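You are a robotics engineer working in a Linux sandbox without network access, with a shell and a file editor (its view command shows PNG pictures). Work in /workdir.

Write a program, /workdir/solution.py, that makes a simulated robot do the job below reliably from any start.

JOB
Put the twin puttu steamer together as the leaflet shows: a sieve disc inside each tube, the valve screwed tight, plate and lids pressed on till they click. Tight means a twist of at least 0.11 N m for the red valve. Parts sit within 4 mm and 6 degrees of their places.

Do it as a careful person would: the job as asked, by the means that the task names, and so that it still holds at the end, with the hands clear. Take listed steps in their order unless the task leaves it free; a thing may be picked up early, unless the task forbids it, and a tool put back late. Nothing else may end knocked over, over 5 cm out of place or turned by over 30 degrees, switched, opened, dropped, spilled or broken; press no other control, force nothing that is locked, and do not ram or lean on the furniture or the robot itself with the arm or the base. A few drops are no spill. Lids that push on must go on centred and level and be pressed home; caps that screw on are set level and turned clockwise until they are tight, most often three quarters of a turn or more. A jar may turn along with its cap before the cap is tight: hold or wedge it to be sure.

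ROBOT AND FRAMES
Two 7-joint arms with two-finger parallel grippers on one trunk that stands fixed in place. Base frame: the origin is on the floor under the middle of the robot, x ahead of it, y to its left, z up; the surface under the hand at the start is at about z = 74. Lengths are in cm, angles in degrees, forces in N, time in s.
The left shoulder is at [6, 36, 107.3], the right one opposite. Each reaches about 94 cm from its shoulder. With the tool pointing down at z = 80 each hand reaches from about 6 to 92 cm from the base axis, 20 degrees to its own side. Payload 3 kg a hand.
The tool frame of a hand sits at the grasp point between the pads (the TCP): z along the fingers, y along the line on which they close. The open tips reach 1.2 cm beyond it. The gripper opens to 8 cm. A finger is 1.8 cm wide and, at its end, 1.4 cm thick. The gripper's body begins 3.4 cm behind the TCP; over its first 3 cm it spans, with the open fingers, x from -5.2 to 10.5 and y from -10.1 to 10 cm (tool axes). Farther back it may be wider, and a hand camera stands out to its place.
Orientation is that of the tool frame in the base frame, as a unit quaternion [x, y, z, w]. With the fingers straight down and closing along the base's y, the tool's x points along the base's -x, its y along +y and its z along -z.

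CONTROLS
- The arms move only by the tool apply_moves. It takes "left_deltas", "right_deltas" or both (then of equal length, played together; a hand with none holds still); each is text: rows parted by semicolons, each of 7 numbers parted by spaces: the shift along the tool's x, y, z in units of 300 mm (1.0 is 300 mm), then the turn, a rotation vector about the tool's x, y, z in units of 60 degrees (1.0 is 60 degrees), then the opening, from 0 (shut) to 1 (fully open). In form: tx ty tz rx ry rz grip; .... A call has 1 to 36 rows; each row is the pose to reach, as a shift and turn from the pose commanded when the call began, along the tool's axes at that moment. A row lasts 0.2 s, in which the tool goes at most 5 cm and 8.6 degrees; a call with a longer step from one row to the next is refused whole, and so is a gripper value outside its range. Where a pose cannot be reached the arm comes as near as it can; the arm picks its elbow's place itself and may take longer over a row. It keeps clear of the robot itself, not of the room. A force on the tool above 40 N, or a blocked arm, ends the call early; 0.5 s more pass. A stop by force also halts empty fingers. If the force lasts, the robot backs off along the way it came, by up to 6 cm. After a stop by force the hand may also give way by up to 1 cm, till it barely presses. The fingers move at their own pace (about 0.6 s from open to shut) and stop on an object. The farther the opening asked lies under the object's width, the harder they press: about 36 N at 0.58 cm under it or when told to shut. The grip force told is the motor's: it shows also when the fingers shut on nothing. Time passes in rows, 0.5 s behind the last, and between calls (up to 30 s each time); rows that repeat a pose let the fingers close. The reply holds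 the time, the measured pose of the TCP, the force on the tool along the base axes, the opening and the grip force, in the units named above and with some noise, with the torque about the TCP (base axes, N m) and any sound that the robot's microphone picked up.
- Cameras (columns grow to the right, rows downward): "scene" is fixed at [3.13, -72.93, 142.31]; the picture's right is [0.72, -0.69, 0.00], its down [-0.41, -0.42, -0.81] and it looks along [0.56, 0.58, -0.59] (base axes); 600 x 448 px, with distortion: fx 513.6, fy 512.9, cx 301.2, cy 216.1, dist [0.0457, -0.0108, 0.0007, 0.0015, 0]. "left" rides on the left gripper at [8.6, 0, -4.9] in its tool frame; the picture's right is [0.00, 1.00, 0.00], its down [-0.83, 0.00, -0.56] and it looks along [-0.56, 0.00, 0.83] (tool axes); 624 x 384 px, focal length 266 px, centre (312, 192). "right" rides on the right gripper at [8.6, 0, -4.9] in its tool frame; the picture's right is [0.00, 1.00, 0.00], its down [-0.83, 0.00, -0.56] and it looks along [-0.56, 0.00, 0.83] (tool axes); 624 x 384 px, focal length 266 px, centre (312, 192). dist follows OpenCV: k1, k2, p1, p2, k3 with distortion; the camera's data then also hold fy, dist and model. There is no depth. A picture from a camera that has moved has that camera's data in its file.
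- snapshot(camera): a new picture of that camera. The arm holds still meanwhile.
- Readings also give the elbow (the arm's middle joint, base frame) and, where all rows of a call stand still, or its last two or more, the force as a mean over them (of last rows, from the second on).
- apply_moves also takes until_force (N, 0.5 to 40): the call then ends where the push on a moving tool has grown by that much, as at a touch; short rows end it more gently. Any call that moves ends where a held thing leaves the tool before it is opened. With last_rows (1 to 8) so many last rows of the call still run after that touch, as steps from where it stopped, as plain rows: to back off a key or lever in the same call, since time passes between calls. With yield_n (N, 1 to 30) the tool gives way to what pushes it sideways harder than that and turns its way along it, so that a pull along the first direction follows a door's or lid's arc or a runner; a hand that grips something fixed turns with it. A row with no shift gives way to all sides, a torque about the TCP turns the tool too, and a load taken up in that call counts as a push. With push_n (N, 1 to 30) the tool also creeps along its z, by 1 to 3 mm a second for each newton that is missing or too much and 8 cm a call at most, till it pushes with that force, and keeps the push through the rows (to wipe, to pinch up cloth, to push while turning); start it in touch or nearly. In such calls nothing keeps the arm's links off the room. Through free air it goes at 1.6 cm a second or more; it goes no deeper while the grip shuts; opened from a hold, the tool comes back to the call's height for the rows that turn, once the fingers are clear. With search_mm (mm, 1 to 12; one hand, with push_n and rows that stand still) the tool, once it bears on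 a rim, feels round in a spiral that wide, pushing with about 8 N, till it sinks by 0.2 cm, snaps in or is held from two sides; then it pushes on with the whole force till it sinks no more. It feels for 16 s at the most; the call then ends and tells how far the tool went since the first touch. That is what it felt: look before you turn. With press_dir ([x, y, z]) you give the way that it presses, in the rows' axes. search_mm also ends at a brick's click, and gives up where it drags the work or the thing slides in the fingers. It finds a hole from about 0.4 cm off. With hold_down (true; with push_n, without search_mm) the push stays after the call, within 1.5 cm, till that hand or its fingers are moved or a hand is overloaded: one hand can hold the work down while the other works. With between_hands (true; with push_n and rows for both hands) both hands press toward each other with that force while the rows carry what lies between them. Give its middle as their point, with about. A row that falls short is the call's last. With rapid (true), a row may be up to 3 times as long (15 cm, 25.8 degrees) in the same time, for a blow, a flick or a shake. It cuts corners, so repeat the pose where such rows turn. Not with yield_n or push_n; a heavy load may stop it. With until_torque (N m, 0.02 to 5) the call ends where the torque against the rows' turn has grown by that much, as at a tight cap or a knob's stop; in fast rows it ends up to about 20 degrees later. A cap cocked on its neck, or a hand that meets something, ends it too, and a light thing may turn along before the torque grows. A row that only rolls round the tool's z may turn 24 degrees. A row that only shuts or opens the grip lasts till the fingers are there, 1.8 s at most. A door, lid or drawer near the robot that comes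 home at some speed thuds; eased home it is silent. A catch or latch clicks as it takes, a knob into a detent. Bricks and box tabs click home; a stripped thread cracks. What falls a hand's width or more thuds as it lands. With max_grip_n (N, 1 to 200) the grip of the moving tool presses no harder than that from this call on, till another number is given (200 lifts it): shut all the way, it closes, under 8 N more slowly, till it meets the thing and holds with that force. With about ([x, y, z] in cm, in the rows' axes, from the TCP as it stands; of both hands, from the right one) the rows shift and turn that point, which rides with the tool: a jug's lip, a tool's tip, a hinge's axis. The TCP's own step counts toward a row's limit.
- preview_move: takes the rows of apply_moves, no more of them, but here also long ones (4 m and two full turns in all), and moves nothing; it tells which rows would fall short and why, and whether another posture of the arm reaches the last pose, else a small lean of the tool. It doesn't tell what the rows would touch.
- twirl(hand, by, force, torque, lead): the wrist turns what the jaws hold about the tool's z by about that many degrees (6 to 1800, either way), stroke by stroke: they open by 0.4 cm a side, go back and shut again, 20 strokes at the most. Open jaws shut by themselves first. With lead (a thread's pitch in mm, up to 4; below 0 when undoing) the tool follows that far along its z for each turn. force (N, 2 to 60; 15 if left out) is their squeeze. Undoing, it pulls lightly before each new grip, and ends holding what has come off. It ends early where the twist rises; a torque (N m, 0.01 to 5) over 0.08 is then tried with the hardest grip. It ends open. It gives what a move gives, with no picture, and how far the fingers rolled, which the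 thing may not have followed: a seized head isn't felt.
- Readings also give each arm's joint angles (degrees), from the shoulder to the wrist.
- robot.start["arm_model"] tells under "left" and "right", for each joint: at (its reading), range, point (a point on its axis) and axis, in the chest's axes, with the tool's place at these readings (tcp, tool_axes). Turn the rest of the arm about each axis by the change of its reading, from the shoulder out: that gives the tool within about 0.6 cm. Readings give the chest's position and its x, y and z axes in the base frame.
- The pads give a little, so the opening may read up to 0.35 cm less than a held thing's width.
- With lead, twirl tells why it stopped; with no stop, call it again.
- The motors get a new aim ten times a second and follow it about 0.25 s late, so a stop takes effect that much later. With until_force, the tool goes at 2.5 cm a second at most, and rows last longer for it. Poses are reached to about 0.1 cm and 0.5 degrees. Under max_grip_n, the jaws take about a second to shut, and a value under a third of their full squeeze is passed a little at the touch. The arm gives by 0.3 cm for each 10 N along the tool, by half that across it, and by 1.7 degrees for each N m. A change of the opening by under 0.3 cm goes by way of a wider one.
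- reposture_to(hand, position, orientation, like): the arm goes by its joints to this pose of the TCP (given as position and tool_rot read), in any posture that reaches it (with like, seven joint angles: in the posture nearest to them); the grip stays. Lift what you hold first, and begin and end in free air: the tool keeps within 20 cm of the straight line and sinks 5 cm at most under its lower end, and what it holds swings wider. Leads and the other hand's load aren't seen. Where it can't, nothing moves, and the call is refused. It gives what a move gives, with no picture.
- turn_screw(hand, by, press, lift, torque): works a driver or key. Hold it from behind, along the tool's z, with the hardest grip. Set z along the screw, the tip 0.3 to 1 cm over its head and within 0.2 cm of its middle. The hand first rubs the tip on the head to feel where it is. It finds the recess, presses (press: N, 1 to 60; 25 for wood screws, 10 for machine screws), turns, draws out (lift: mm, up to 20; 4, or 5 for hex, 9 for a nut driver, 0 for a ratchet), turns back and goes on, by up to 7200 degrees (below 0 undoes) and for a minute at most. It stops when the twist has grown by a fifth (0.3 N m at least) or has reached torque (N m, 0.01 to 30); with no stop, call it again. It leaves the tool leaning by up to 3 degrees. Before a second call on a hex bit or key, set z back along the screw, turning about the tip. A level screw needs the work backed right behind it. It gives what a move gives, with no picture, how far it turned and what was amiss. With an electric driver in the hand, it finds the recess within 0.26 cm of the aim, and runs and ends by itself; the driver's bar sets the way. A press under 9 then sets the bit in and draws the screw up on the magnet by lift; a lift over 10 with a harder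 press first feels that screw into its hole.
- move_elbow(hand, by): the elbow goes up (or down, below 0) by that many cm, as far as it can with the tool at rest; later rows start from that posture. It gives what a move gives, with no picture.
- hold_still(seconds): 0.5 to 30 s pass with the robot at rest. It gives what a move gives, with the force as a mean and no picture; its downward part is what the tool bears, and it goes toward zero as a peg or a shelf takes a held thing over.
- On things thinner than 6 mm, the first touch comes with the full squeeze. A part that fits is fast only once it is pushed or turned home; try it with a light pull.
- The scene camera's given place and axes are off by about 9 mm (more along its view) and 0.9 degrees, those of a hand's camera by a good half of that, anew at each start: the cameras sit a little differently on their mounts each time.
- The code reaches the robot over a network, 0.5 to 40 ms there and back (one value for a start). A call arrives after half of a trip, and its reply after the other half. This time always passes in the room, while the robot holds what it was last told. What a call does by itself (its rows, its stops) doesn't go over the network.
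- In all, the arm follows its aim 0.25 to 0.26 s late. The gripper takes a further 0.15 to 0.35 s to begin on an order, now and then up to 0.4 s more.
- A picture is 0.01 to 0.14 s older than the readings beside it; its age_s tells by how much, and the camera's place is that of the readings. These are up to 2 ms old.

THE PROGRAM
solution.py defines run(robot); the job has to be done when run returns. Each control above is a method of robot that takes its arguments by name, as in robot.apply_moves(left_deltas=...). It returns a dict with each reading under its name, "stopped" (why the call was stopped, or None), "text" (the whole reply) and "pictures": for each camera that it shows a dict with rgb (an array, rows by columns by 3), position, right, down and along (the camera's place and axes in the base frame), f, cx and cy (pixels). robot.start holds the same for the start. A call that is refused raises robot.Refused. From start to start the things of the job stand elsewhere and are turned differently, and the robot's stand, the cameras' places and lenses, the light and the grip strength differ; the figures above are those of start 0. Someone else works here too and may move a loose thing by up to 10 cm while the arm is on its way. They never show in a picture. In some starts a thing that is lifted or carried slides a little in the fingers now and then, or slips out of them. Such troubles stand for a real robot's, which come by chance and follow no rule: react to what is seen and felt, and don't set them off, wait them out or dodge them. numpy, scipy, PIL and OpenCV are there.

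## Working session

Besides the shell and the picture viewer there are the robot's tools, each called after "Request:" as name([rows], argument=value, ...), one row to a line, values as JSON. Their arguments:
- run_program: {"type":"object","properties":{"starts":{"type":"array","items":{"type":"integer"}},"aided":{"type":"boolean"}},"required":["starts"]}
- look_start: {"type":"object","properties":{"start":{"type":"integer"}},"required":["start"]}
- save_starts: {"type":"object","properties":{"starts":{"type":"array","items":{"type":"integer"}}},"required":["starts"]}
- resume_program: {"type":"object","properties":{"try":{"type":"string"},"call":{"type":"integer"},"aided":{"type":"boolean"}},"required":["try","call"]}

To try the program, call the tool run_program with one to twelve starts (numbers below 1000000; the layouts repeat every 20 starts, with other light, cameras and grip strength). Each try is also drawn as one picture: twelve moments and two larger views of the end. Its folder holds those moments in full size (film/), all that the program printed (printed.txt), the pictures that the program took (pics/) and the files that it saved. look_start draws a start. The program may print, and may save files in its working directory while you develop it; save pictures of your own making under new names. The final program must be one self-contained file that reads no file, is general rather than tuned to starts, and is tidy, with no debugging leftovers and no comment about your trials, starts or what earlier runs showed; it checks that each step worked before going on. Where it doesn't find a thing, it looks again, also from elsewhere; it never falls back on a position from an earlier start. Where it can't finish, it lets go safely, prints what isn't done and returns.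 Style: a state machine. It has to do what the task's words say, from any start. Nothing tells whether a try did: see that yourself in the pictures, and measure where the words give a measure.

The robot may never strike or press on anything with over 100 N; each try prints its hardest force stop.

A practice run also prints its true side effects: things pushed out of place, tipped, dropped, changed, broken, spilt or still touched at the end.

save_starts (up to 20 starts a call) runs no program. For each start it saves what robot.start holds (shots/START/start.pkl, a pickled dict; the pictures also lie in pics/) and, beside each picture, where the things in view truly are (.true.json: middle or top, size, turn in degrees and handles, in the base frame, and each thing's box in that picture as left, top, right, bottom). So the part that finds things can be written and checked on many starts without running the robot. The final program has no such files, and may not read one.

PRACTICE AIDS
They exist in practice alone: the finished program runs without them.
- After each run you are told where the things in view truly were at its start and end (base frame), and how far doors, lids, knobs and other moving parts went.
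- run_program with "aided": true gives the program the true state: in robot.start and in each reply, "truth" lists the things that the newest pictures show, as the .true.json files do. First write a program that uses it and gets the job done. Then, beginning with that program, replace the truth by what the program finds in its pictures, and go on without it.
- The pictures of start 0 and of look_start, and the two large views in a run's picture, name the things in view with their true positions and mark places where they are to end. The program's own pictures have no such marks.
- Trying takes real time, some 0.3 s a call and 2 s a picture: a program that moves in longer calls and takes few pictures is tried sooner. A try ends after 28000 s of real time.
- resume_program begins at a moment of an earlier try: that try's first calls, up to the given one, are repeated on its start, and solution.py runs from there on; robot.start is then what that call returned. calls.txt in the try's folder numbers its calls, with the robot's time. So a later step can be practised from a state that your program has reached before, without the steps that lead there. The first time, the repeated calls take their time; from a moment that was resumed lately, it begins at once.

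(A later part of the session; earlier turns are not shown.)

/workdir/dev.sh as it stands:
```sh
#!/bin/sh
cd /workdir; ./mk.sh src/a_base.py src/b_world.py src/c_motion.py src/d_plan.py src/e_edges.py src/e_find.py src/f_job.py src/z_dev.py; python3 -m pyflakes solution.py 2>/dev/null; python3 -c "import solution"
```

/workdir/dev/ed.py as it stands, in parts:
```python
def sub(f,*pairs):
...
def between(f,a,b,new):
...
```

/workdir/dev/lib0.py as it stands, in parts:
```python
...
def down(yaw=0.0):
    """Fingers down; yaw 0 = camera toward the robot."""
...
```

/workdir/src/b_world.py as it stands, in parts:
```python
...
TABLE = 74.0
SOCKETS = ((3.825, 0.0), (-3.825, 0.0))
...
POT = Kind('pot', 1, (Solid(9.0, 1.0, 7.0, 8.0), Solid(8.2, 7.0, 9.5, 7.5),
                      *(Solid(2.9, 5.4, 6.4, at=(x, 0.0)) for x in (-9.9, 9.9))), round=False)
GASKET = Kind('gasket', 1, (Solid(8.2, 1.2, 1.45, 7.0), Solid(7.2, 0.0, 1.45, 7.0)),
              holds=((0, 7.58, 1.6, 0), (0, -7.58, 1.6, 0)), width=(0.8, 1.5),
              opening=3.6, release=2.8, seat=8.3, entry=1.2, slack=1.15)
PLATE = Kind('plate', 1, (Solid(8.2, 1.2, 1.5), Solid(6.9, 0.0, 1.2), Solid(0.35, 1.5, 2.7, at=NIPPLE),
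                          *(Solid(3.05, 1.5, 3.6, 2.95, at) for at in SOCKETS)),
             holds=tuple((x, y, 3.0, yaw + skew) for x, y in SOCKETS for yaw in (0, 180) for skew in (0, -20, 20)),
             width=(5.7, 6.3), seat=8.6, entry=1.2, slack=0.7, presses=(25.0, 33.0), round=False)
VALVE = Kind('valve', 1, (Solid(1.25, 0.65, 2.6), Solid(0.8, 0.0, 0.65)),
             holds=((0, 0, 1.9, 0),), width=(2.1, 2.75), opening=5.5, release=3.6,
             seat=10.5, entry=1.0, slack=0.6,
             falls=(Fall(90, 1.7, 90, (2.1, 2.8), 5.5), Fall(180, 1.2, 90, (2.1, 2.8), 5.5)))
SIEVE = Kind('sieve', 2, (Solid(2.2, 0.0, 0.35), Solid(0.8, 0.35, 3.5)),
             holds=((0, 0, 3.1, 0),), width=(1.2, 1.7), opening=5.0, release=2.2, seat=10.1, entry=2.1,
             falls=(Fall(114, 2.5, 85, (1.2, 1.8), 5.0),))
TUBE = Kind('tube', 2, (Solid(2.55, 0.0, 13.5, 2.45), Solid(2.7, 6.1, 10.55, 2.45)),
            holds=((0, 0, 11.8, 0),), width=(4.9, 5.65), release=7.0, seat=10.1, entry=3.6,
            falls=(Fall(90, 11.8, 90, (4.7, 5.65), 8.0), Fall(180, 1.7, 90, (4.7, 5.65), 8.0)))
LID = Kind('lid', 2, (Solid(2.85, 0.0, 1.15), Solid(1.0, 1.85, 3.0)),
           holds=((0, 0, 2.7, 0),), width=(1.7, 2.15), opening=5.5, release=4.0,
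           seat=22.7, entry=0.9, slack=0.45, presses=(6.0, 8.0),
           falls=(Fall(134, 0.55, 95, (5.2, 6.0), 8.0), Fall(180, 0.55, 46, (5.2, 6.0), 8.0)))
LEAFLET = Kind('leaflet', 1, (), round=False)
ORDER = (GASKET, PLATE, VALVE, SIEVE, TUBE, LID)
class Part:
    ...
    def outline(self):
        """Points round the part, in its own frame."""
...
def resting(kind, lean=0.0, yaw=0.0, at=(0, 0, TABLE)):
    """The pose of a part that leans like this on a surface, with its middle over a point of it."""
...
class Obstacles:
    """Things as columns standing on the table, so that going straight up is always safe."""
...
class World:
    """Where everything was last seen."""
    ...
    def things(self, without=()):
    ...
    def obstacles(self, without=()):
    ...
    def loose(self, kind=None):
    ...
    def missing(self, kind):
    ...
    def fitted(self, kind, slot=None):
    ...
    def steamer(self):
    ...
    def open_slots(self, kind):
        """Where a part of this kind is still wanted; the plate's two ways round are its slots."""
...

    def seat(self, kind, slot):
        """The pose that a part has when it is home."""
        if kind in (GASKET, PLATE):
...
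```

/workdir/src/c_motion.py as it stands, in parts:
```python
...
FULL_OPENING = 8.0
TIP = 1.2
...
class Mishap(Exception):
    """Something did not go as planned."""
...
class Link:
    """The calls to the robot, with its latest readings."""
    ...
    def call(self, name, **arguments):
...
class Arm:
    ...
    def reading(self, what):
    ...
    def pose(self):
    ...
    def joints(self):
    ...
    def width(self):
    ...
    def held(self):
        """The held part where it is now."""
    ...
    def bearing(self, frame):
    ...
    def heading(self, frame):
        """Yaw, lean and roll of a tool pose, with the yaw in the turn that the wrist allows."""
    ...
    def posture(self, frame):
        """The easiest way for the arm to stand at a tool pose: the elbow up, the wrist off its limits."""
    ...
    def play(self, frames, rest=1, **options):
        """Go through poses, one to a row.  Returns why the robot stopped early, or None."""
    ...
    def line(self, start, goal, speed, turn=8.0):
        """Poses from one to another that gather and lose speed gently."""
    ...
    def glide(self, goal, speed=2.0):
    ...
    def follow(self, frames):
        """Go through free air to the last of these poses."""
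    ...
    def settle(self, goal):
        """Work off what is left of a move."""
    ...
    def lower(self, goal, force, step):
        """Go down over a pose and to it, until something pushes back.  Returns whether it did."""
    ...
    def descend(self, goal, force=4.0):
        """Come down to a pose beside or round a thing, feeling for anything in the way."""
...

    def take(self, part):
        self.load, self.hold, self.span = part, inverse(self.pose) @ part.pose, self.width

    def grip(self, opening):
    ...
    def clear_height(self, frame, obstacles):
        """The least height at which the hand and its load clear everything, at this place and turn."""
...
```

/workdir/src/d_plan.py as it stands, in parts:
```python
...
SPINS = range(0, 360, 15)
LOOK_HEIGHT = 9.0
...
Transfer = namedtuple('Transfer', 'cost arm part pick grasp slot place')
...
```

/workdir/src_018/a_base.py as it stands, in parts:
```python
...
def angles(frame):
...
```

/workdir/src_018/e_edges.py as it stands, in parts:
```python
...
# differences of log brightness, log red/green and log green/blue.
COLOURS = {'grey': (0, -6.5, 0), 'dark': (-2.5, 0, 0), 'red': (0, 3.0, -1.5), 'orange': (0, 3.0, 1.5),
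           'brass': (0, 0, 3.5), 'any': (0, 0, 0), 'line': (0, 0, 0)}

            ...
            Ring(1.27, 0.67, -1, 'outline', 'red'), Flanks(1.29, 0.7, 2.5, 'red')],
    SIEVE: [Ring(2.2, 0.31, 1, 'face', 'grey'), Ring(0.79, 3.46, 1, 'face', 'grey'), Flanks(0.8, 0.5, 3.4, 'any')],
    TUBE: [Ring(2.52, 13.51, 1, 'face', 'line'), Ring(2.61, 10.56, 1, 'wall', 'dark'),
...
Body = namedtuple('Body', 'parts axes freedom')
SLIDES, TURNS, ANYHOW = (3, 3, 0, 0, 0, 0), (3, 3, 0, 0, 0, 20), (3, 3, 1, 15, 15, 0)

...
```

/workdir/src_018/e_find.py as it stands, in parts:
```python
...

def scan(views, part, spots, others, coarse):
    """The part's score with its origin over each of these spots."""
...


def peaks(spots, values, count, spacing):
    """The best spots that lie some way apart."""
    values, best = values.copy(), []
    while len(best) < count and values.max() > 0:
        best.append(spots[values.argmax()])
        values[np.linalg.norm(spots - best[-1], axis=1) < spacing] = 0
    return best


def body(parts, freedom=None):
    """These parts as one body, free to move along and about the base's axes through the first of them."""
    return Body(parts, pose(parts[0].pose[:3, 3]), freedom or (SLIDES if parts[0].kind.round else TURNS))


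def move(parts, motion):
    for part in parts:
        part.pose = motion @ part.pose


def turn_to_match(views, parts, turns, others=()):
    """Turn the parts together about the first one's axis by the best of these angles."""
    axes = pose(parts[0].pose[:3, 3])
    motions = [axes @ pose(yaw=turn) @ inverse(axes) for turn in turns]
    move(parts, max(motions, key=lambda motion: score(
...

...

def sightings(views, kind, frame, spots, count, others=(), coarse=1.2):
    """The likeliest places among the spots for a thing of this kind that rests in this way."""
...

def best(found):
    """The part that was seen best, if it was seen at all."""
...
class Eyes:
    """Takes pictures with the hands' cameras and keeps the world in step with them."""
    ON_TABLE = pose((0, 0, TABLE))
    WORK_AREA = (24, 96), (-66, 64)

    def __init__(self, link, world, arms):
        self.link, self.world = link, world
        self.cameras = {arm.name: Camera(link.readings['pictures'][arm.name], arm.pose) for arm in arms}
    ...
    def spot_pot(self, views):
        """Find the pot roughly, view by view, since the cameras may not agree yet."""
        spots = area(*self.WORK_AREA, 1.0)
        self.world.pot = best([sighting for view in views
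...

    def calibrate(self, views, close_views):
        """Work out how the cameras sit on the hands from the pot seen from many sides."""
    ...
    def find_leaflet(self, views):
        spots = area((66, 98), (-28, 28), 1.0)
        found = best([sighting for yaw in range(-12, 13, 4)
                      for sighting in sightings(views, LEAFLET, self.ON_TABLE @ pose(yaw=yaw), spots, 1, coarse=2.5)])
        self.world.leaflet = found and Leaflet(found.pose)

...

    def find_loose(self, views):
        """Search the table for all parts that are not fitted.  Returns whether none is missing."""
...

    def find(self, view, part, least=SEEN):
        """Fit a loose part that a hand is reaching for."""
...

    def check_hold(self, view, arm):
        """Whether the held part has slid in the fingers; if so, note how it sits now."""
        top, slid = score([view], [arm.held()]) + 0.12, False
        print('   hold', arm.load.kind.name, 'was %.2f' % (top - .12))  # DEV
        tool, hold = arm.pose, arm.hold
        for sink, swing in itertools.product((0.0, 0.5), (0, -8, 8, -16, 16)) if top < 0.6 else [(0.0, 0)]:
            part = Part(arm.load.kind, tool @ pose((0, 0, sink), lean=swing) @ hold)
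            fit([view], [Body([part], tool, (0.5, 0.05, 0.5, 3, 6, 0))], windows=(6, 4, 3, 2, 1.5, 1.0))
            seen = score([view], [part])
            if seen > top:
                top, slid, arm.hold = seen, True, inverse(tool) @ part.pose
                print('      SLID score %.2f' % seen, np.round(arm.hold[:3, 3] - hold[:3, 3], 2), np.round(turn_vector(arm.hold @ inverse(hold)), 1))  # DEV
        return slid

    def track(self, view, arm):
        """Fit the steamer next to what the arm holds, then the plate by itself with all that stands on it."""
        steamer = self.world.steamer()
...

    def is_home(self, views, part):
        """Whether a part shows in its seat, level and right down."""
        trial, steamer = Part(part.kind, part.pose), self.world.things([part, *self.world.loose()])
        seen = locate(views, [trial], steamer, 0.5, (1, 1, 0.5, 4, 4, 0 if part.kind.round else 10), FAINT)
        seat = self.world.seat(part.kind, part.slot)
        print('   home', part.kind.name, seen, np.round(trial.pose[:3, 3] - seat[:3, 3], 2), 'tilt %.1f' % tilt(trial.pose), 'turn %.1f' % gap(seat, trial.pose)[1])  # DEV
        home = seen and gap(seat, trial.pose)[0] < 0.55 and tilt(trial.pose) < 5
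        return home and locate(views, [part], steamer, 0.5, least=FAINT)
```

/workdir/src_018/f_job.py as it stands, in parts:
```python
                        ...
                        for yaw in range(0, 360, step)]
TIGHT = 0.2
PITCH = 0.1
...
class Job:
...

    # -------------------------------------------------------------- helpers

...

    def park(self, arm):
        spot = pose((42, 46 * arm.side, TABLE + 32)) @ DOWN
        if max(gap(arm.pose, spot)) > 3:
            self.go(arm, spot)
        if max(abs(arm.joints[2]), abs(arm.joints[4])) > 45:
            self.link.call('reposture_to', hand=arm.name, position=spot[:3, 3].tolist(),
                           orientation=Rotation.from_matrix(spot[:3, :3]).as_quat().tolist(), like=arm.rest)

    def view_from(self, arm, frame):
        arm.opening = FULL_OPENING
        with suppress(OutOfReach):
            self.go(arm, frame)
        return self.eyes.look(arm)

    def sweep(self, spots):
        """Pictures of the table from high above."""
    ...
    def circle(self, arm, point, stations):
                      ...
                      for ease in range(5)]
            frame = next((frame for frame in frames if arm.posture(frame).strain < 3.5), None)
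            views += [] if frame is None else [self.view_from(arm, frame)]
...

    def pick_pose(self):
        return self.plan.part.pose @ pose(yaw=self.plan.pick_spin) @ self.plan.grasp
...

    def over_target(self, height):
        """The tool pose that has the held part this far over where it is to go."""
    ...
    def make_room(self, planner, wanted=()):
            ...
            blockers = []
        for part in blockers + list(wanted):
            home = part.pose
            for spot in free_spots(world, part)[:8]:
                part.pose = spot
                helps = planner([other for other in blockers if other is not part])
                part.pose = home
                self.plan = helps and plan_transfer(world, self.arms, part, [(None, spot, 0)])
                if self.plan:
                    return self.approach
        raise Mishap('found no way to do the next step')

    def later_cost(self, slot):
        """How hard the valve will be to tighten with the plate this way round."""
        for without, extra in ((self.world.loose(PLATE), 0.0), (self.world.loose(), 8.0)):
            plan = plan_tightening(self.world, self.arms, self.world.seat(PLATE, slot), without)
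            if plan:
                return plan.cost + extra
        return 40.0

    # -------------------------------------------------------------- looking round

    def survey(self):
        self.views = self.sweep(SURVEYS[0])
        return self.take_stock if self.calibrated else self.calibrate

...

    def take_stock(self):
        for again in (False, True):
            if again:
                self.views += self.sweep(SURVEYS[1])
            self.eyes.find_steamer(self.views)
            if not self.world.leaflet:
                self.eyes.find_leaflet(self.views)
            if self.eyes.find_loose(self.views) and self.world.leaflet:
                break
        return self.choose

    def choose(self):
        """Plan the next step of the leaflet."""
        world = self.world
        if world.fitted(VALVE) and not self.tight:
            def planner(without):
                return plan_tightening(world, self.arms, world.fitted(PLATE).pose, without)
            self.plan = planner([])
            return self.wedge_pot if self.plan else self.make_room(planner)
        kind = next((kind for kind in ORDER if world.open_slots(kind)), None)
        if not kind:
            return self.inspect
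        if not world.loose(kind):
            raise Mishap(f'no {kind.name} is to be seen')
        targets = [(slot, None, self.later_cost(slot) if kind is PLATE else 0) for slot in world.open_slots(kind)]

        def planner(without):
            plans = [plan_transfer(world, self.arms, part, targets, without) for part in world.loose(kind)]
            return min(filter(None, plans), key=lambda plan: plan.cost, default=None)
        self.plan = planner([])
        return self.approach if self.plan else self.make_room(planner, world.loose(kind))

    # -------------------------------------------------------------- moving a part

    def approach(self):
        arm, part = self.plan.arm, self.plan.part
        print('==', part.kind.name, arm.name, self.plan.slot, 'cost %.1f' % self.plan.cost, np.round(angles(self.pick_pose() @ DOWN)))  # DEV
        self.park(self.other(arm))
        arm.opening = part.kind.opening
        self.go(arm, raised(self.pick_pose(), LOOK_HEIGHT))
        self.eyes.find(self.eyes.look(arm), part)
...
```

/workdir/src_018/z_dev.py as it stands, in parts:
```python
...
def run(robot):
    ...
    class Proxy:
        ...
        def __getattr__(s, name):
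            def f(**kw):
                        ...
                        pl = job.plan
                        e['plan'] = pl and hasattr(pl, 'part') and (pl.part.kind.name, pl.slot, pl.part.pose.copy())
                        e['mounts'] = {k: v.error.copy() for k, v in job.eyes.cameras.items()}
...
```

```bash
cd /workdir; python3 - <<'E'
exec(open('dev/ed.py').read())
sub('src/b_world.py',
("""    def seat(self, kind, slot):
""","""    def next_kind(self):
        return next((kind for kind in ORDER if self.open_slots(kind)), None)

    def sits(self, part, slot):
        \"\"\"Whether a part is in this seat, level and right down.\"\"\"
        seat, points = self.seat(part.kind, slot), part.outline()
        rise = (carry(part.pose, points) - carry(seat, points))[:, 2].max()
        angle = tilt(part.pose) if part.kind.round else gap(part.pose, seat)[1]
        return apart(part.pose, seat) < 0.45 and rise < 0.5 and angle < 5

    def seat(self, kind, slot):
"""))
sub('src/e_edges.py',
("""COLOURS = {'grey': (0, -6.5, 0), 'dark': (-2.5, 0, 0), 'red': (0, 3.0, -1.5), 'orange': (0, 3.0, 1.5),
           'brass': (0, 0, 3.5), 'any': (0, 0, 0), 'line': (0, 0, 0)}""",
"""COLOURS = {'grey': (0, -6.5, 0), 'pale': (1.5, -6.5, 0), 'dark': (-2.5, 0, 0), 'red': (0, 3.0, -1.5),
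           'orange': (0, 3.0, 1.5), 'brass': (0, 0, 3.5), 'any': (0, 0, 0), 'line': (0, 0, 0)}"""),
("""    SIEVE: [Ring(2.2, 0.31, 1, 'face', 'grey'), Ring(0.79, 3.46, 1, 'face', 'grey'), Flanks(0.8, 0.5, 3.4, 'any')],""",
"""    SIEVE: [Ring(2.2, 0.31, 1, 'face', 'pale'), Ring(2.2, 0.0, -1, 'wall', 'any'),
            Ring(0.79, 3.46, 1, 'face', 'pale'), Flanks(0.8, 0.5, 3.4, 'any')],"""),
("(3, 3, 1, 15, 15, 0)","(3, 3, 0.5, 8, 8, 20)"))
between('src/e_find.py',"def scan(","def peaks",'''def scan(views, kind, frame, spots, others, coarse):
    """The score of a part whose pose is this frame, shifted to each of the spots."""
    found = np.zeros(len(spots))
    _, cells = np.unique(np.floor(spots / (12, 12, 1)) @ (1, 1e3, 1e6), return_inverse=True)
    for cell in range(cells.max() + 1):
        middle = spots[cells == cell].mean(axis=0)
        found[cells == cell] = scores(views, [Part(kind, shifted(frame, middle))], spots[cells == cell] - middle,
                                      others, coarse)
    return found


''')
between('src/e_find.py',"def peaks(","def move(",'''def peaks(spots, values, count, spacing):
    """The numbers of the best spots that lie some way apart."""
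    values, chosen = values.copy(), []
    while len(chosen) < count and values.max() > 0:
        chosen.append(values.argmax())
        values[np.linalg.norm(spots - spots[chosen[-1]], axis=1) < spacing] = 0
    return chosen


def body(parts, freedom=None):
    """These parts as one body, free to move along and about the base's axes through the first of them."""
    first = parts[0]
    usual = ANYHOW if first.perched else SLIDES if first.kind.round and not first.fall else TURNS
    return Body(parts, pose(first.middle), freedom or usual)


''')
between('src/e_find.py',"def sightings(","def best(",'''def sightings(views, kind, frames, spots, count, others=(), coarse=1.2):
    """The likeliest places among the spots for a thing of this kind that rests in one of these ways."""
    values = np.array([scan(views, kind, frame, spots, others, coarse) for frame in frames])
    found = []
    for k in peaks(spots, values.max(axis=0), count, 2.5):
        part = Part(kind, shifted(frames[values[:, k].argmax()], spots[k]))
        slide_to_match(views, [part], 0.7, others)
        if kind in (POT, PLATE):
            fit(views, [body([part], SLIDES)], others, windows=(4, 3))
            turn_to_match(views, [part], np.arange(0, 180 if kind is POT else 360, 6), others)
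        fit(views, [body([part])], others)
        found.append(Sighting(score(views, [part], others), part))
    return found


def strays(views, kind, spots, count, others, coarse=1.2):
    """As sightings, but for a part that may stand or lie in any way, and may rest on another thing."""
    ways = [[np.eye(4)]] + [[resting(kind, fall.lean, yaw, (0, 0, 0)) for yaw in (SPINS if fall.lean < 180 else (0,))]
                            for fall in kind.falls]
    found = [sighting for frames in ways for sighting in sightings(views, kind, frames, spots, count, others, coarse)]
    for _, part in list(found):
        perched = Part(kind, part.pose)
        perched.perched = True
        fit(views, [body([perched])], others, windows=(12, 9, 7, 5, 4, 3, 2, 1.5, 1.0))
        found.append(Sighting(score(views, [perched], others) - 0.08, perched))
    return found


''')
between('src/e_find.py',"    ON_TABLE = pose","\n    def __init__(self, link, world","""    WORK_AREA = (24, 96), (-66, 64)
""")
between('src/e_find.py',"        spots = area(*self.WORK_AREA, 1.0)","    def calibrate(",'''        spots, found = area(*self.WORK_AREA, 1.0), []
        for view in views:
            well_shown = view.inside(view.pixels(spots + POT.height * UP), 30)
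            found += sightings([view], POT, [np.eye(4)], spots[well_shown], 2, coarse=2.0)
        self.world.pot = best(found)

''')
between('src/e_find.py',"        spots = area((66, 98)","        self.world.leaflet =",'''        frames = [pose(yaw=yaw) for yaw in range(-12, 13, 4)]
        found = best(sightings(views, LEAFLET, frames, area((66, 98), (-28, 28), 1.0), 4, coarse=2.5))
''')
between('src/e_find.py',"    def find_loose(","    def find(self",'''    def spots(self, kind, step):
        """Where a loose part may rest: on the table, on the plate or at one of its seats."""
        world = self.world
        spots = area(*self.WORK_AREA, step)
        spots = [spots[Obstacles(world.steamer()).distance(spots) > -0.5]]
        if world.fitted(PLATE):
            spots.append(carry(world.fitted(PLATE).pose, grid(7.5, step) + (SIEVE.seat - PLATE.seat) * UP))
        if kind is world.next_kind():
            spots += [carry(world.seat(kind, slot), grid(1.5, step)) for slot in world.open_slots(kind)]
        return np.vstack(spots)

    def adopt(self, found):
        """Note the parts that were seen best, as far as they are missing.  Returns whether none is now."""
        world = self.world
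        for seen, part in sorted(found, key=lambda sighting: -sighting.score):
            taken = any(np.linalg.norm(part.middle - other.middle) < 2.0 for other in world.parts if other.kind is part.kind
                        or other.slot is None)
            print('   ', part.kind.name, '%.2f' % seen, np.round(part.middle, 1), 'tilt %.0f' % tilt(part.pose), 'perched' * part.perched, taken) if seen > .36 else 0  # DEV
            if seen >= SEEN and world.missing(part.kind) and not taken:
                slots = world.open_slots(part.kind) if part.kind is world.next_kind() else []
                part.slot = next((slot for slot in slots if world.sits(part, slot)), None)
                part.perched = part.slot is None and (part.perched or part.middle[2] > TABLE + 8)
                world.parts.append(part)
        return not any(world.missing(kind) for kind in ORDER)

    def find_loose(self, views):
        """Search the table for all parts that are not fitted.  Returns whether none is missing."""
        world = self.world
        world.parts = world.steamer()[1:]
        spots = self.spots(None, 0.7)
        return self.adopt([sighting for kind in ORDER if world.missing(kind) for sighting in sightings(
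            views, kind, [np.eye(4)], spots[spots[:, 2] == TABLE], world.missing(kind) + 2, world.steamer())])

    def find_strays(self, views, kind):
        self.adopt(strays(views, kind, self.spots(kind, 0.7), 4, self.world.things()))

    def examine(self, views, part):
        """Make out from close by how a part stands or lies."""
        self.world.parts.remove(part)
        spots = self.spots(part.kind, 0.4)
        spots = spots[np.hypot(*(spots - part.middle)[:, :2].T) < 3.5]
        self.adopt([max(strays(views, part.kind, spots, 2, self.world.things(), 0.7), key=lambda found: found.score)])

''')
between('src/e_find.py',"    def check_hold(","    def track(",'''    def check_hold(self, view, arm):
        """Fit the held part, which may have slid in the fingers.  Returns whether it has, by much."""
        tool, hold, before = arm.pose, arm.hold, arm.held()
        top = score([view], [before]) + 0.04
        print('   hold', arm.load.kind.name, 'was %.2f' % (top - .04))  # DEV
        for sink, swing in itertools.product((0.0, 0.5), (0, -8, 8, -16, 16)) if top < 0.52 else [(0.0, 0)]:
            part = Part(arm.load.kind, tool @ pose((0, 0, sink), lean=swing) @ hold)
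            fit([view], [Body([part], tool, (0.5, 0.05, 0.5, 3, 6, 0))], windows=(6, 4, 3, 2, 1.5, 1.0))
            seen = score([view], [part])
            if seen > top:
                top, arm.hold = seen + 0.04, inverse(tool) @ part.pose
                print('      SLID score %.2f' % seen, np.round(arm.hold[:3, 3] - hold[:3, 3], 2), np.round(turn_vector(arm.hold @ inverse(hold)), 1))  # DEV
        distance, angle = gap(hold, arm.hold)
        return distance > 0.25 or angle > 2.0

''')
between('src/e_find.py',"    def is_home(",None,'''    def is_home(self, views, part):
        """Whether a part shows in its seat; if so, note just where it is."""
        trial, others = Part(part.kind, part.pose), self.world.things([part, *self.world.loose()])
        seen = locate(views, [trial], others, 0.5, (1, 1, 0.5, 4, 4, 0 if part.kind.round else 10), FAINT)
        print('   home', part.kind.name, seen, np.round(trial.pose[:3, 3] - self.world.seat(part.kind, part.slot)[:3, 3], 2), 'tilt %.1f' % tilt(trial.pose))  # DEV
        return seen and self.world.sits(trial, part.slot) and locate(views, [part], others, 0.5, least=FAINT)


''')
sub('src/e_find.py',("axes = pose(parts[0].pose[:3, 3])\n    motions","axes = pose(parts[0].middle)\n    motions"))

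# ---------------- job
between('src/f_job.py',"TIGHT = 0.2","    # -------------------------------------------------------------- helpers",'''CLOSE_LOOKS = ((-40, 10, 22), (50, 10, 22))
TIGHT = 0.2
PITCH = 0.1
STROKE, LEAST_TURN, MOST_TURN = 240, 600, 1600     # of the valve
MOST_STEPS, MOST_MISHAPS = 300, 16


class Job:
    """The state machine: each state does one step, checks it and returns the next state."""

    def __init__(self, robot):
        self.link = Link(robot)
        self.arms = [Arm(self.link, name) for name in ('left', 'right')]
        self.world = World()
        self.eyes = Eyes(self.link, self.world, self.arms)
        self.views = []          # the latest pictures of the table
        self.plan = None         # the Transfer under way
        self.tightening = None
        self.doubtful = set()    # kinds of part that may have fallen over
        self.faults = []         # what the last look found amiss
        self.screwed = 0.0       # how far the valve has been turned
        self.calibrated = self.tight = self.borne_down = False

    def run(self):
        state, mishaps = self.survey, 0
        for _ in range(MOST_STEPS):
            try:
                state = state()
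            except Mishap as mishap:
                print(f'{state.__name__}: {mishap}')
                mishaps += 1
                state = self.recover if mishaps <= MOST_MISHAPS else None
            if not state:
                break
        self.finish()

''')
between('src/f_job.py',"    def park(self, arm):","    def sweep(",'''    def park(self, arm):
        if max(gap(arm.pose, arm.parking)) > 3:
            self.go(arm, arm.parking)
        if max(abs(arm.joints[2]), abs(arm.joints[4])) > 45:
            self.link.call('reposture_to', hand=arm.name, position=arm.parking[:3, 3].tolist(),
                           orientation=Rotation.from_matrix(arm.parking[:3, :3]).as_quat().tolist(), like=arm.rest)

    def view_from(self, arm, frame):
        arm.opening = FULL_OPENING
        with suppress(OutOfReach):
            self.go(arm, raised(frame, max(0, arm.clear_height(frame, self.world.obstacles()) - frame[2, 3])))
        return self.eyes.look(arm)

''')
sub('src/f_job.py',("if arm.posture(frame).strain < 3.5), None)","if strain(arm, frame) < 3.5), None)"))
between('src/f_job.py',"    def pick_pose(self):","    def over_target(",'''    def nearer_arm(self, point):
        return self.arms[0 if point[1] > 0 else 1]

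    def clicks_owed(self):
        return sum(bool(part.kind.presses) for part in self.world.steamer()) - self.link.clicks

    def pick_pose(self):
        return self.plan.part.pose @ self.plan.grasp

    def target(self):
        plan = self.plan
        return plan.place if plan.slot is None else self.world.seat(plan.part.kind, plan.slot) @ plan.place

''')
between('src/f_job.py',"        for part in blockers + list(wanted):","    def later_cost(",'''        for part in blockers + list(wanted):
            home = part.pose
            for spot in free_spots(world, part)[:8]:
                helpful = []
                for place in table_target(part.kind, spot, part.fall.lean if part.fall else 0).places:
                    if part.fall or not part.kind.round or not helpful:
                        part.pose = place
                        helps = planner([other for other in blockers if other is not part])
                    helpful += [place] if helps else []
                part.pose = home
                self.plan = helpful and plan_transfer(world, self.arms, part, [Target(None, helpful)])
                if self.plan:
                    return self.approach
        raise Mishap('found no way to do the next step')

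    def targets(self, part):
        """Where a part should go next: to one of its seats or, if it has fallen over, onto the table on its way up."""
        if part.fall:
            return [table_target(part.kind, spot, part.fall.lean - part.fall.turn)
                    for spot in free_spots(self.world, part)[:3]]
        return [seat_target(part.kind, slot, self.later_cost(slot) if part.kind is PLATE else 0)
                for slot in self.world.open_slots(part.kind)]

''')
between('src/f_job.py',"    def take_stock(self):",None,'''    def take_stock(self):
        """Find everything; for what is missing, look again from elsewhere and for other ways that it may lie."""
        world, eyes = self.world, self.eyes
        for again in (False, True):
            if again:
                self.views += self.sweep(SURVEYS[1])
            eyes.find_steamer(self.views)
            if not world.leaflet:
                eyes.find_leaflet(self.views)
            if eyes.find_loose(self.views) and world.leaflet:
                return self.examine
        top = carry(world.pot.pose, POT.height * UP)
        self.views += self.circle(self.nearer_arm(top), top, CLOSE_LOOKS)
        for kind in filter(world.missing, ORDER):
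            eyes.find_strays(self.views, kind)
            self.doubtful.add(kind)
        return self.examine

    def examine(self):
        for part in self.world.loose():
            if part.kind in self.doubtful:
                views = self.circle(self.nearer_arm(part.middle), part.middle, CLOSE_LOOKS)
                if views:
                    self.eyes.examine(views, part)
        self.doubtful.clear()
        return self.choose

    def choose(self):
        """Plan the next step of the leaflet."""
        world, kind = self.world, self.world.next_kind()
        self.plan = None
        if self.clicks_owed() > 0 and not self.borne_down and not (kind and world.fitted(TUBE)):
            return self.bear_down
        if world.fitted(VALVE) and not self.tight:
            def planner(without):
                return plan_tightening(world, self.arms, world.fitted(PLATE).pose, without)
            self.tightening = planner([])
            return self.wedge_pot if self.tightening else self.make_room(planner)
        if not kind:
            return self.inspect
        if not world.loose(kind):
            raise Mishap(f'no {kind.name} is to be seen')
        wanted = [part for part in world.loose(kind) if part.perched] or world.loose(kind)
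        targets = {part: self.targets(part) for part in wanted}

        def planner(without):
            plans = [plan_transfer(world, self.arms, part, targets[part], without) for part in wanted]
            return min(filter(None, plans), key=lambda plan: plan.cost, default=None)
        self.plan = planner([])
        return self.approach if self.plan else self.make_room(planner, wanted)

    # -------------------------------------------------------------- moving a part

    def approach(self):
        arm, part = self.plan.arm, self.plan.part
        part.pose = self.plan.pick
        print('==', part.kind.name, arm.name, self.plan.slot, 'cost %.1f' % self.plan.cost, np.round(angles(self.pick_pose() @ DOWN)), np.round(angles(self.target() @ self.plan.grasp @ DOWN)))  # DEV
        self.park(self.other(arm))
        arm.opening = (part.fall or part.kind).opening
        self.go(arm, raised(self.pick_pose(), LOOK_HEIGHT))
        self.eyes.find(self.eyes.look(arm), part)
        arm.glide(raised(self.pick_pose(), 3.5))
        self.eyes.find(self.eyes.look(arm), part)
        return self.grasp

    def grasp(self):
        arm, part = self.plan.arm, self.plan.part
        least, most = (part.fall or part.kind).width
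        arm.descend(self.pick_pose())
        arm.grip(0)
        if not least < arm.width < most:
            raise Mishap(f'the fingers shut to {arm.width} cm on the {part.kind.name}')
        self.eyes.find(self.eyes.look(arm), part, FAINT)
        arm.take(part)
        return self.set_down if self.plan.slot is None else self.bring

    def set_down(self):
        arm, part = self.plan.arm, self.plan.part
        self.go(arm, self.over_target(2.0))
        self.eyes.check_hold(self.eyes.look(arm), arm)
        arm.glide(self.over_target(1.2))
        arm.lower(self.over_target(-0.6), 2.5, 0.1)
        opening = (part.fall or part.kind).opening
        part.pose, part.perched, arm.load = self.target(), False, None
        arm.grip(opening)
        arm.glide(raised(arm.pose, LOOK_HEIGHT))
        self.doubtful.add(part.kind)
        return self.examine

    def bring(self):
        arm = self.plan.arm
        self.go(arm, self.over_target(arm.load.kind.entry + 4))
        view = self.eyes.look(arm)
        self.eyes.check_hold(view, arm)
        self.eyes.track(view, arm)
        return self.seat

    def seat(self):
        """Lower the part into its seat; where it stops short, lift it and try a little to the side."""
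        arm, kind = self.plan.arm, self.plan.part.kind
        for probe in PROBES:
            for _ in range(3):
                arm.glide(self.over_target(kind.entry + 0.9))
                view = self.eyes.look(arm)
                if not self.eyes.check_hold(view, arm):
                    break
            self.eyes.track(view, arm)
            if kind is LID:
                self.eyes.refit(view, arm, self.world.fitted(TUBE, self.plan.slot))
            arm.glide(shifted(self.over_target(kind.entry + 0.35), probe))
            goal, clicks = shifted(self.over_target(-0.4), probe), self.link.clicks
            if kind is GASKET:
                goal[2, 3] = TABLE + POT.height + TIP + 0.15
            touched = arm.lower(goal, 2.5 if kind is VALVE else 3.5, 0.1)
            print('   seat', kind.name, touched, 'off', np.round(arm.pose[:3, 3] - self.over_target(0)[:3, 3], 2), arm.reading('contact_force'))  # DEV
            if self.link.clicks > clicks:
                return self.release
            if arm.pose[2, 3] - self.over_target(0)[2, 3] < kind.slack:
                return self.press
        raise Mishap(f'the {kind.name} does not go in')

    def press(self):
        arm, clicks = self.plan.arm, self.link.clicks
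        for force in self.plan.part.kind.presses:
            if self.link.clicks <= clicks:
                arm.press(force)
                print('   press', force, self.link.clicks, np.round(arm.pose[:3, 3] - self.over_target(0)[:3, 3], 2), arm.reading('contact_force'))  # DEV
        return self.release

    def release(self):
        arm, part = self.plan.arm, self.plan.part
        part.pose, part.slot, part.perched = self.world.seat(part.kind, self.plan.slot), self.plan.slot, False
        arm.load, self.borne_down = None, False
        arm.grip(part.kind.release)
        arm.glide(raised(arm.pose, 6), 1.5)
        latched = part.kind.presses and self.clicks_owed() <= 0
        if not self.eyes.is_home([self.eyes.look(arm)], part) and not latched:
            part.slot = None
            raise Mishap(f'the {part.kind.name} does not sit in its place')
        return self.choose

    def bear_down(self):
        """Press on both sockets, or on both lids, with the fingertips, to make a latch take that has not."""
        world, self.borne_down = self.world, True
        top, opening = (LID, 2 * SOCKETS[0][0] - 1.4) if world.fitted(LID) else (PLATE, 0.0)
        poses = [pose((0, 0, top.seat + top.height - PLATE.seat + TIP), yaw) @ DOWN for yaw in (90, -90)]
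        plate = world.fitted(PLATE)
        arm, over = min(itertools.product(self.arms, poses), key=lambda way: strain(way[0], plate.pose @ way[1], 6))
        self.park(self.other(arm))
        arm.opening = opening
        self.go(arm, raised(plate.pose @ over, 6))
        self.eyes.track(self.eyes.look(arm), arm)
        arm.glide(raised(plate.pose @ over, 2))
        arm.lower(raised(plate.pose @ over, -0.5), 3.0, 0.1)
        arm.press(PLATE.presses[-1])
        arm.glide(raised(arm.pose, 6))
        return self.choose

    # -------------------------------------------------------------- the valve

    def valve_pose(self):
        """The turning hand's pose at the start of a stroke."""
        arm, valve = self.tightening.turner, self.world.fitted(VALVE)
        return pose(carry(valve.pose, VALVE.holds[0][:3]), arm.bearing(valve.pose) + arm.twist_range[1] - 25) @ DOWN

    def screw(self, by, step, torque):
        """Turn the held valve clockwise, following its thread.  Returns whether the twist rose by this torque."""
        arm = self.tightening.turner
        turns = [arm.pose @ pose((0, 0, angle * PITCH / 360), angle) for angle in np.arange(step, by + 0.1, step)]
        return 'torque' in (arm.play(turns, until_torque=torque) or '')

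    def wedge_pot(self):
        holder, wedge = self.tightening.holder, self.world.pot.pose @ self.tightening.wedge
        self.park(self.tightening.turner)
        holder.opening = 0.0
        self.go(holder, raised(wedge, LOOK_HEIGHT))
        if score([self.eyes.look(holder)], self.world.steamer(), coarse=0.5) < FAINT:
            raise Mishap('the steamer is no longer where it was')
        holder.descend(wedge)
        return self.reach_valve

    def reach_valve(self):
        arm = self.tightening.turner
        arm.opening = VALVE.release
        self.go(arm, raised(self.valve_pose(), 6))
        self.eyes.track(self.eyes.look(arm), arm)
        arm.descend(self.valve_pose(), 3.0)
        self.eyes.track(self.eyes.look(arm), arm)
        return self.turn_valve

    def turn_valve(self):
        """One stroke; where the twist rises, go on slowly till the valve is tight."""
        arm, valve = self.tightening.turner, self.world.fitted(VALVE)
        arm.settle(self.valve_pose())
        arm.grip(0)
        if not VALVE.width[0] < arm.width < VALVE.width[1]:
            raise Mishap(f'the fingers shut to {arm.width} cm on the valve')
        first = arm.heading(arm.pose)[0]
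        rose = self.screw(STROKE, 10, TIGHT / 2)
        stiff = rose and self.screw(min(70, STROKE + 40 - first + arm.heading(arm.pose)[0]), 2, TIGHT)
        turned = first - arm.heading(arm.pose)[0]
        print('   stroke turned %.0f z %.2f w %.2f' % (turned, arm.pose[2, 3], arm.width), rose, stiff, arm.reading('torque'), self.tightening.holder.reading('contact_force'))  # DEV
        self.screwed += turned
        self.tight = stiff and self.screwed > LEAST_TURN
        valve.pose = raised(valve.pose, -turned * PITCH / 360)
        if not self.tight and (stiff or self.screwed > MOST_TURN):
            return self.unscrew
        arm.grip(VALVE.release)
        if self.tight:
            return self.leave_valve
        arm.follow(arm.line(arm.pose, arm.pose @ pose(yaw=-turned), 1.0, 22.0))
        return self.turn_valve

    def unscrew(self):
        """Take off a valve that has stuck early or never comes tight, to set it on afresh."""
        arm, valve = self.tightening.turner, self.world.fitted(VALVE)
        self.link.call('twirl', hand=arm.name, by=-min(self.screwed + 360, 1800), force=30, lead=-10 * PITCH)
        self.screwed = 0.0
        if arm.reading('gripper_force') > 5 and VALVE.width[0] < arm.width < VALVE.width[1]:
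            valve.pose, valve.slot = arm.pose @ inverse(pose(VALVE.holds[0][:3]) @ DOWN), None
            arm.take(valve)
        else:
            arm.grip(VALVE.release)
        return self.leave_valve

    def leave_valve(self):
        arm, holder = self.tightening.turner, self.tightening.holder
        arm.glide(raised(arm.pose, LOOK_HEIGHT))
        view = self.eyes.look(arm)
        self.park(arm)
        holder.glide(raised(holder.pose, LOOK_HEIGHT))
        self.park(holder)
        if not self.tight:
            raise Mishap('the valve did not run onto its thread properly')
        self.eyes.find_steamer([view])
        return self.choose

    # -------------------------------------------------------------- the end, and mishaps

    def inspect(self):
        middle = carry(self.world.pot.pose, 16 * UP)
        views = [view for arm in self.arms for view in self.circle(arm, middle, ((0, 0, 30),))]
        self.eyes.find_steamer(views)
        self.faults = [f'the {part.kind.name} does not show in its place' for part in self.world.parts
                       if part.kind not in (GASKET, SIEVE) and not self.eyes.is_home(views, part)]
        return None

    def put_back(self, arm):
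        """Set the held part down on the table, the way up that it was."""
        part = arm.load
        lean = part.fall.lean if part.fall else 0
        ways = [placing(self.world, arm, part, inverse(arm.hold), table_target(part.kind, spot, lean))
                for spot in free_spots(self.world, part)[:6]]
        _, place = min(ways, key=lambda way: way[0])
        self.plan = Transfer(0.0, arm, part, part.pose, inverse(arm.hold), None, place)
        self.set_down()

    def withdraw(self):
        """Put back what is held, open the fingers and take both hands away, the one nearer the pot first."""
        pot = self.world.pot
        for arm in sorted(self.arms, key=lambda arm: apart(arm.pose, pot.pose) if pot else 0):
            if arm.load:
                self.put_back(arm)
            if arm.opening == 0 and arm.width > 0.5:
                arm.grip(min(arm.width + 1.2, FULL_OPENING))
            self.park(arm)

    def recover(self):
        """Start afresh from a new look round, minded to do the step that failed in some other way."""
        arm = self.link.last_arm
        if arm:
            arm.shunned.append(arm.aim)
        if self.plan:
            self.doubtful.add(self.plan.part.kind)
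        self.withdraw()
        return self.survey

    def finish(self):
        try:
            self.withdraw()
        except Mishap as mishap:
            self.faults.append(str(mishap))
        undone = [f'a {kind.name} is not fitted' for kind in ORDER if self.world.open_slots(kind)]
        undone += ['the valve is not tight'] * (not self.tight)
        undone += ['the plate or a lid has not clicked'] * (self.clicks_owed() > 0)
        print('Not done: ' + '; '.join(undone + self.faults) if undone or self.faults else 'The steamer is put together.')


def run(robot):
    Job(robot).run()
''')
sub('src/c_motion.py',("""    def take(self, part):""","""    def press(self, force):
        \"\"\"Press on what the tool bears on, up to this force in all.\"\"\"
        self.lower(raised(self.pose, -1.4), max(force - self.reading('contact_force')[2], 2.0), 0.05)

    def take(self, part):"""))
sub('src/z_dev.py',("e['plan'] = pl and hasattr(pl, 'part') and","e['plan'] = pl and"))
E
./dev.sh; python3 dev/calls.py 018_start47 67 71;  python3 dev/calls.py 018_start49 300 303
```

```text
67 seat apply left 2 {} t145 [49.84, 3.72, 87.14] [-17.   1.  -0.] w 6.06 F [0.4, 1.4, -2.0] T [0.02, 0.08, 0.02]   
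68 seat apply left 21 {'until_force': 3.5} t148 [49.91, 3.57, 86.2] [-17.  -0.  -0.] w 6.06 F [-0.2, 0.0, -1.2] T [0.02, 0.08, 0.0]  stopped in row 11 (left hand): the force on the tool changed by as much as was asked; the commanded pose now lies on the row's line, as far along as the tool got 
69 press apply left 30 {'until_force': 22.0} t154 [49.9, 3.62, 85.57] [-17.  -1.  -0.] w 6.06 F [-5.6, 5.1, 15.9] T [0.01, -0.18, 0.14]   
70 press apply left 30 {'until_force': 30.0} t159 [49.88, 3.68, 85.5] [-17.  -1.  -0.] w 6.06 F [-7.8, 4.1, 8.8] T [-0.4, -0.09, -0.01] snap stopped in row 24 (left hand): the force on the tool passed its limit at 43 N (the readings are from after the stop); the commanded pose is now the measured one 
71 release apply left 3 {} t162 [49.91, 3.64, 85.47] [-17.  -1.  -0.] w 7.95 F [-0.1, -0.2, 0.9] T [0.0, -0.01, -0.04]   
300 seat apply left 2 {} t609 [56.86, -3.63, 100.68] [-32.   3.   1.] w 2.0 F [-0.3, -0.4, 0.4] T [-0.02, 0.0, 0.02]   
301 seat apply left 18 {'until_force': 3.5} t612 [56.91, -3.76, 99.59] [-32.   3.   2.] w 2.0 F [-0.1, -0.4, 1.0] T [0.0, -0.01, 0.02]  stopped in row 14 (left hand): the force on the tool changed by as much as was asked; the commanded pose now lies on the row's line, as far along as the tool got 
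302 press apply left 30 {'until_force': 6.0} t615 [56.88, -3.75, 99.46] [-32.   2.   1.] w 2.0 F [-0.5, -1.6, -0.4] T [-0.19, 0.01, 0.02] snap stopped in row 11 (left hand): the force on the tool changed by as much as was asked; the commanded pose now lies on the row's line, as far along as the tool got 
303 release apply left 3 {} t616 [56.87, -3.61, 99.46] [-32.   3.   2.] w 3.97 F [-0.8, 0.4, -0.4] T [-0.02, 0.01, 0.0]   
```

```bash
cd /workdir; ls; wc -l src/*; cat dev.sh; cat src/a_base.py
```

```text
dev
dev.sh
mk.sh
pics
runs
shots
solution.py
src
src_018
src_aided
start0
view
   83 src/a_base.py
  189 src/b_world.py
  257 src/c_motion.py
  168 src/d_plan.py
  273 src/e_edges.py
  246 src/e_find.py
   51 src/e_truth.py
  449 src/f_job.py
   48 src/z_dev.py
 1764 total
#!/bin/sh
cd /workdir; ./mk.sh src/a_base.py src/b_world.py src/c_motion.py src/d_plan.py src/e_edges.py src/e_find.py src/f_job.py src/z_dev.py; python3 -m pyflakes solution.py 2>/dev/null; python3 -c "import solution"
"""Assemble the twin puttu steamer with two arms and their hand cameras.

Lengths are in cm, angles in degrees, forces in N and torques in N m.  A pose is a
4 x 4 matrix.  A part's own frame has its origin in the middle of its foot, z up.
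"""
import itertools
import math
from collections import Counter, namedtuple
from contextlib import suppress
from dataclasses import dataclass

import cv2
import numpy as np
from scipy.spatial.transform import Rotation

# ------------------------------------------------------------------ frames

UP = np.array([0.0, 0.0, 1.0])
DOWN = np.diag([-1.0, 1.0, -1.0, 1.0])


def pose(at=(0, 0, 0), yaw=0.0, lean=0.0, roll=0.0):
    """The pose at a point, turned about z, then about its own y and x."""
    (cz, cy, cx), (sz, sy, sx) = (f(np.radians([yaw, lean, roll])) for f in (np.cos, np.sin))
    return np.array([[cz * cy, cz * sy * sx - sz * cx, cz * sy * cx + sz * sx, at[0]],
                     [sz * cy, sz * sy * sx + cz * cx, sz * sy * cx - cz * sx, at[1]],
                     [-sy, cy * sx, cy * cx, at[2]],
                     [0.0, 0.0, 0.0, 1.0]])


def angles(frame):
    """Yaw, lean and roll of a pose."""
    return np.degrees([math.atan2(frame[1, 0], frame[0, 0]),
                       -math.asin(np.clip(frame[2, 0], -1, 1)),
                       math.atan2(frame[2, 1], frame[2, 2])])


def inverse(frame):
    return np.linalg.inv(frame)


def carry(frame, points):
    """Points given in a frame, expressed in that frame's parent."""
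    return np.asarray(points, float) @ frame[:3, :3].T + frame[:3, 3]


def shifted(frame, by):
    moved = frame.copy()
    moved[:3, 3] += by
    return moved


def raised(frame, by):
    return shifted(frame, by * UP)


def turn_vector(frame):
    return Rotation.from_matrix(frame[:3, :3]).as_rotvec(degrees=True)


def gap(one, other):
    """Distance and angle between two poses."""
    step = inverse(one) @ other
    return np.linalg.norm(step[:3, 3]), np.linalg.norm(turn_vector(step))


def apart(one, other):
    """Distance between two poses, seen from above."""
    return math.hypot(*(one[:2, 3] - other[:2, 3]))


def tilt(frame):
    return math.degrees(math.acos(np.clip(frame[2, 2], -1, 1)))


def unit(vector):
    return vector / (np.linalg.norm(vector, axis=-1, keepdims=True) + 1e-9)


def wrap(angle, middle=0.0):
    return (angle - middle + 180) % 360 - 180 + middle
```

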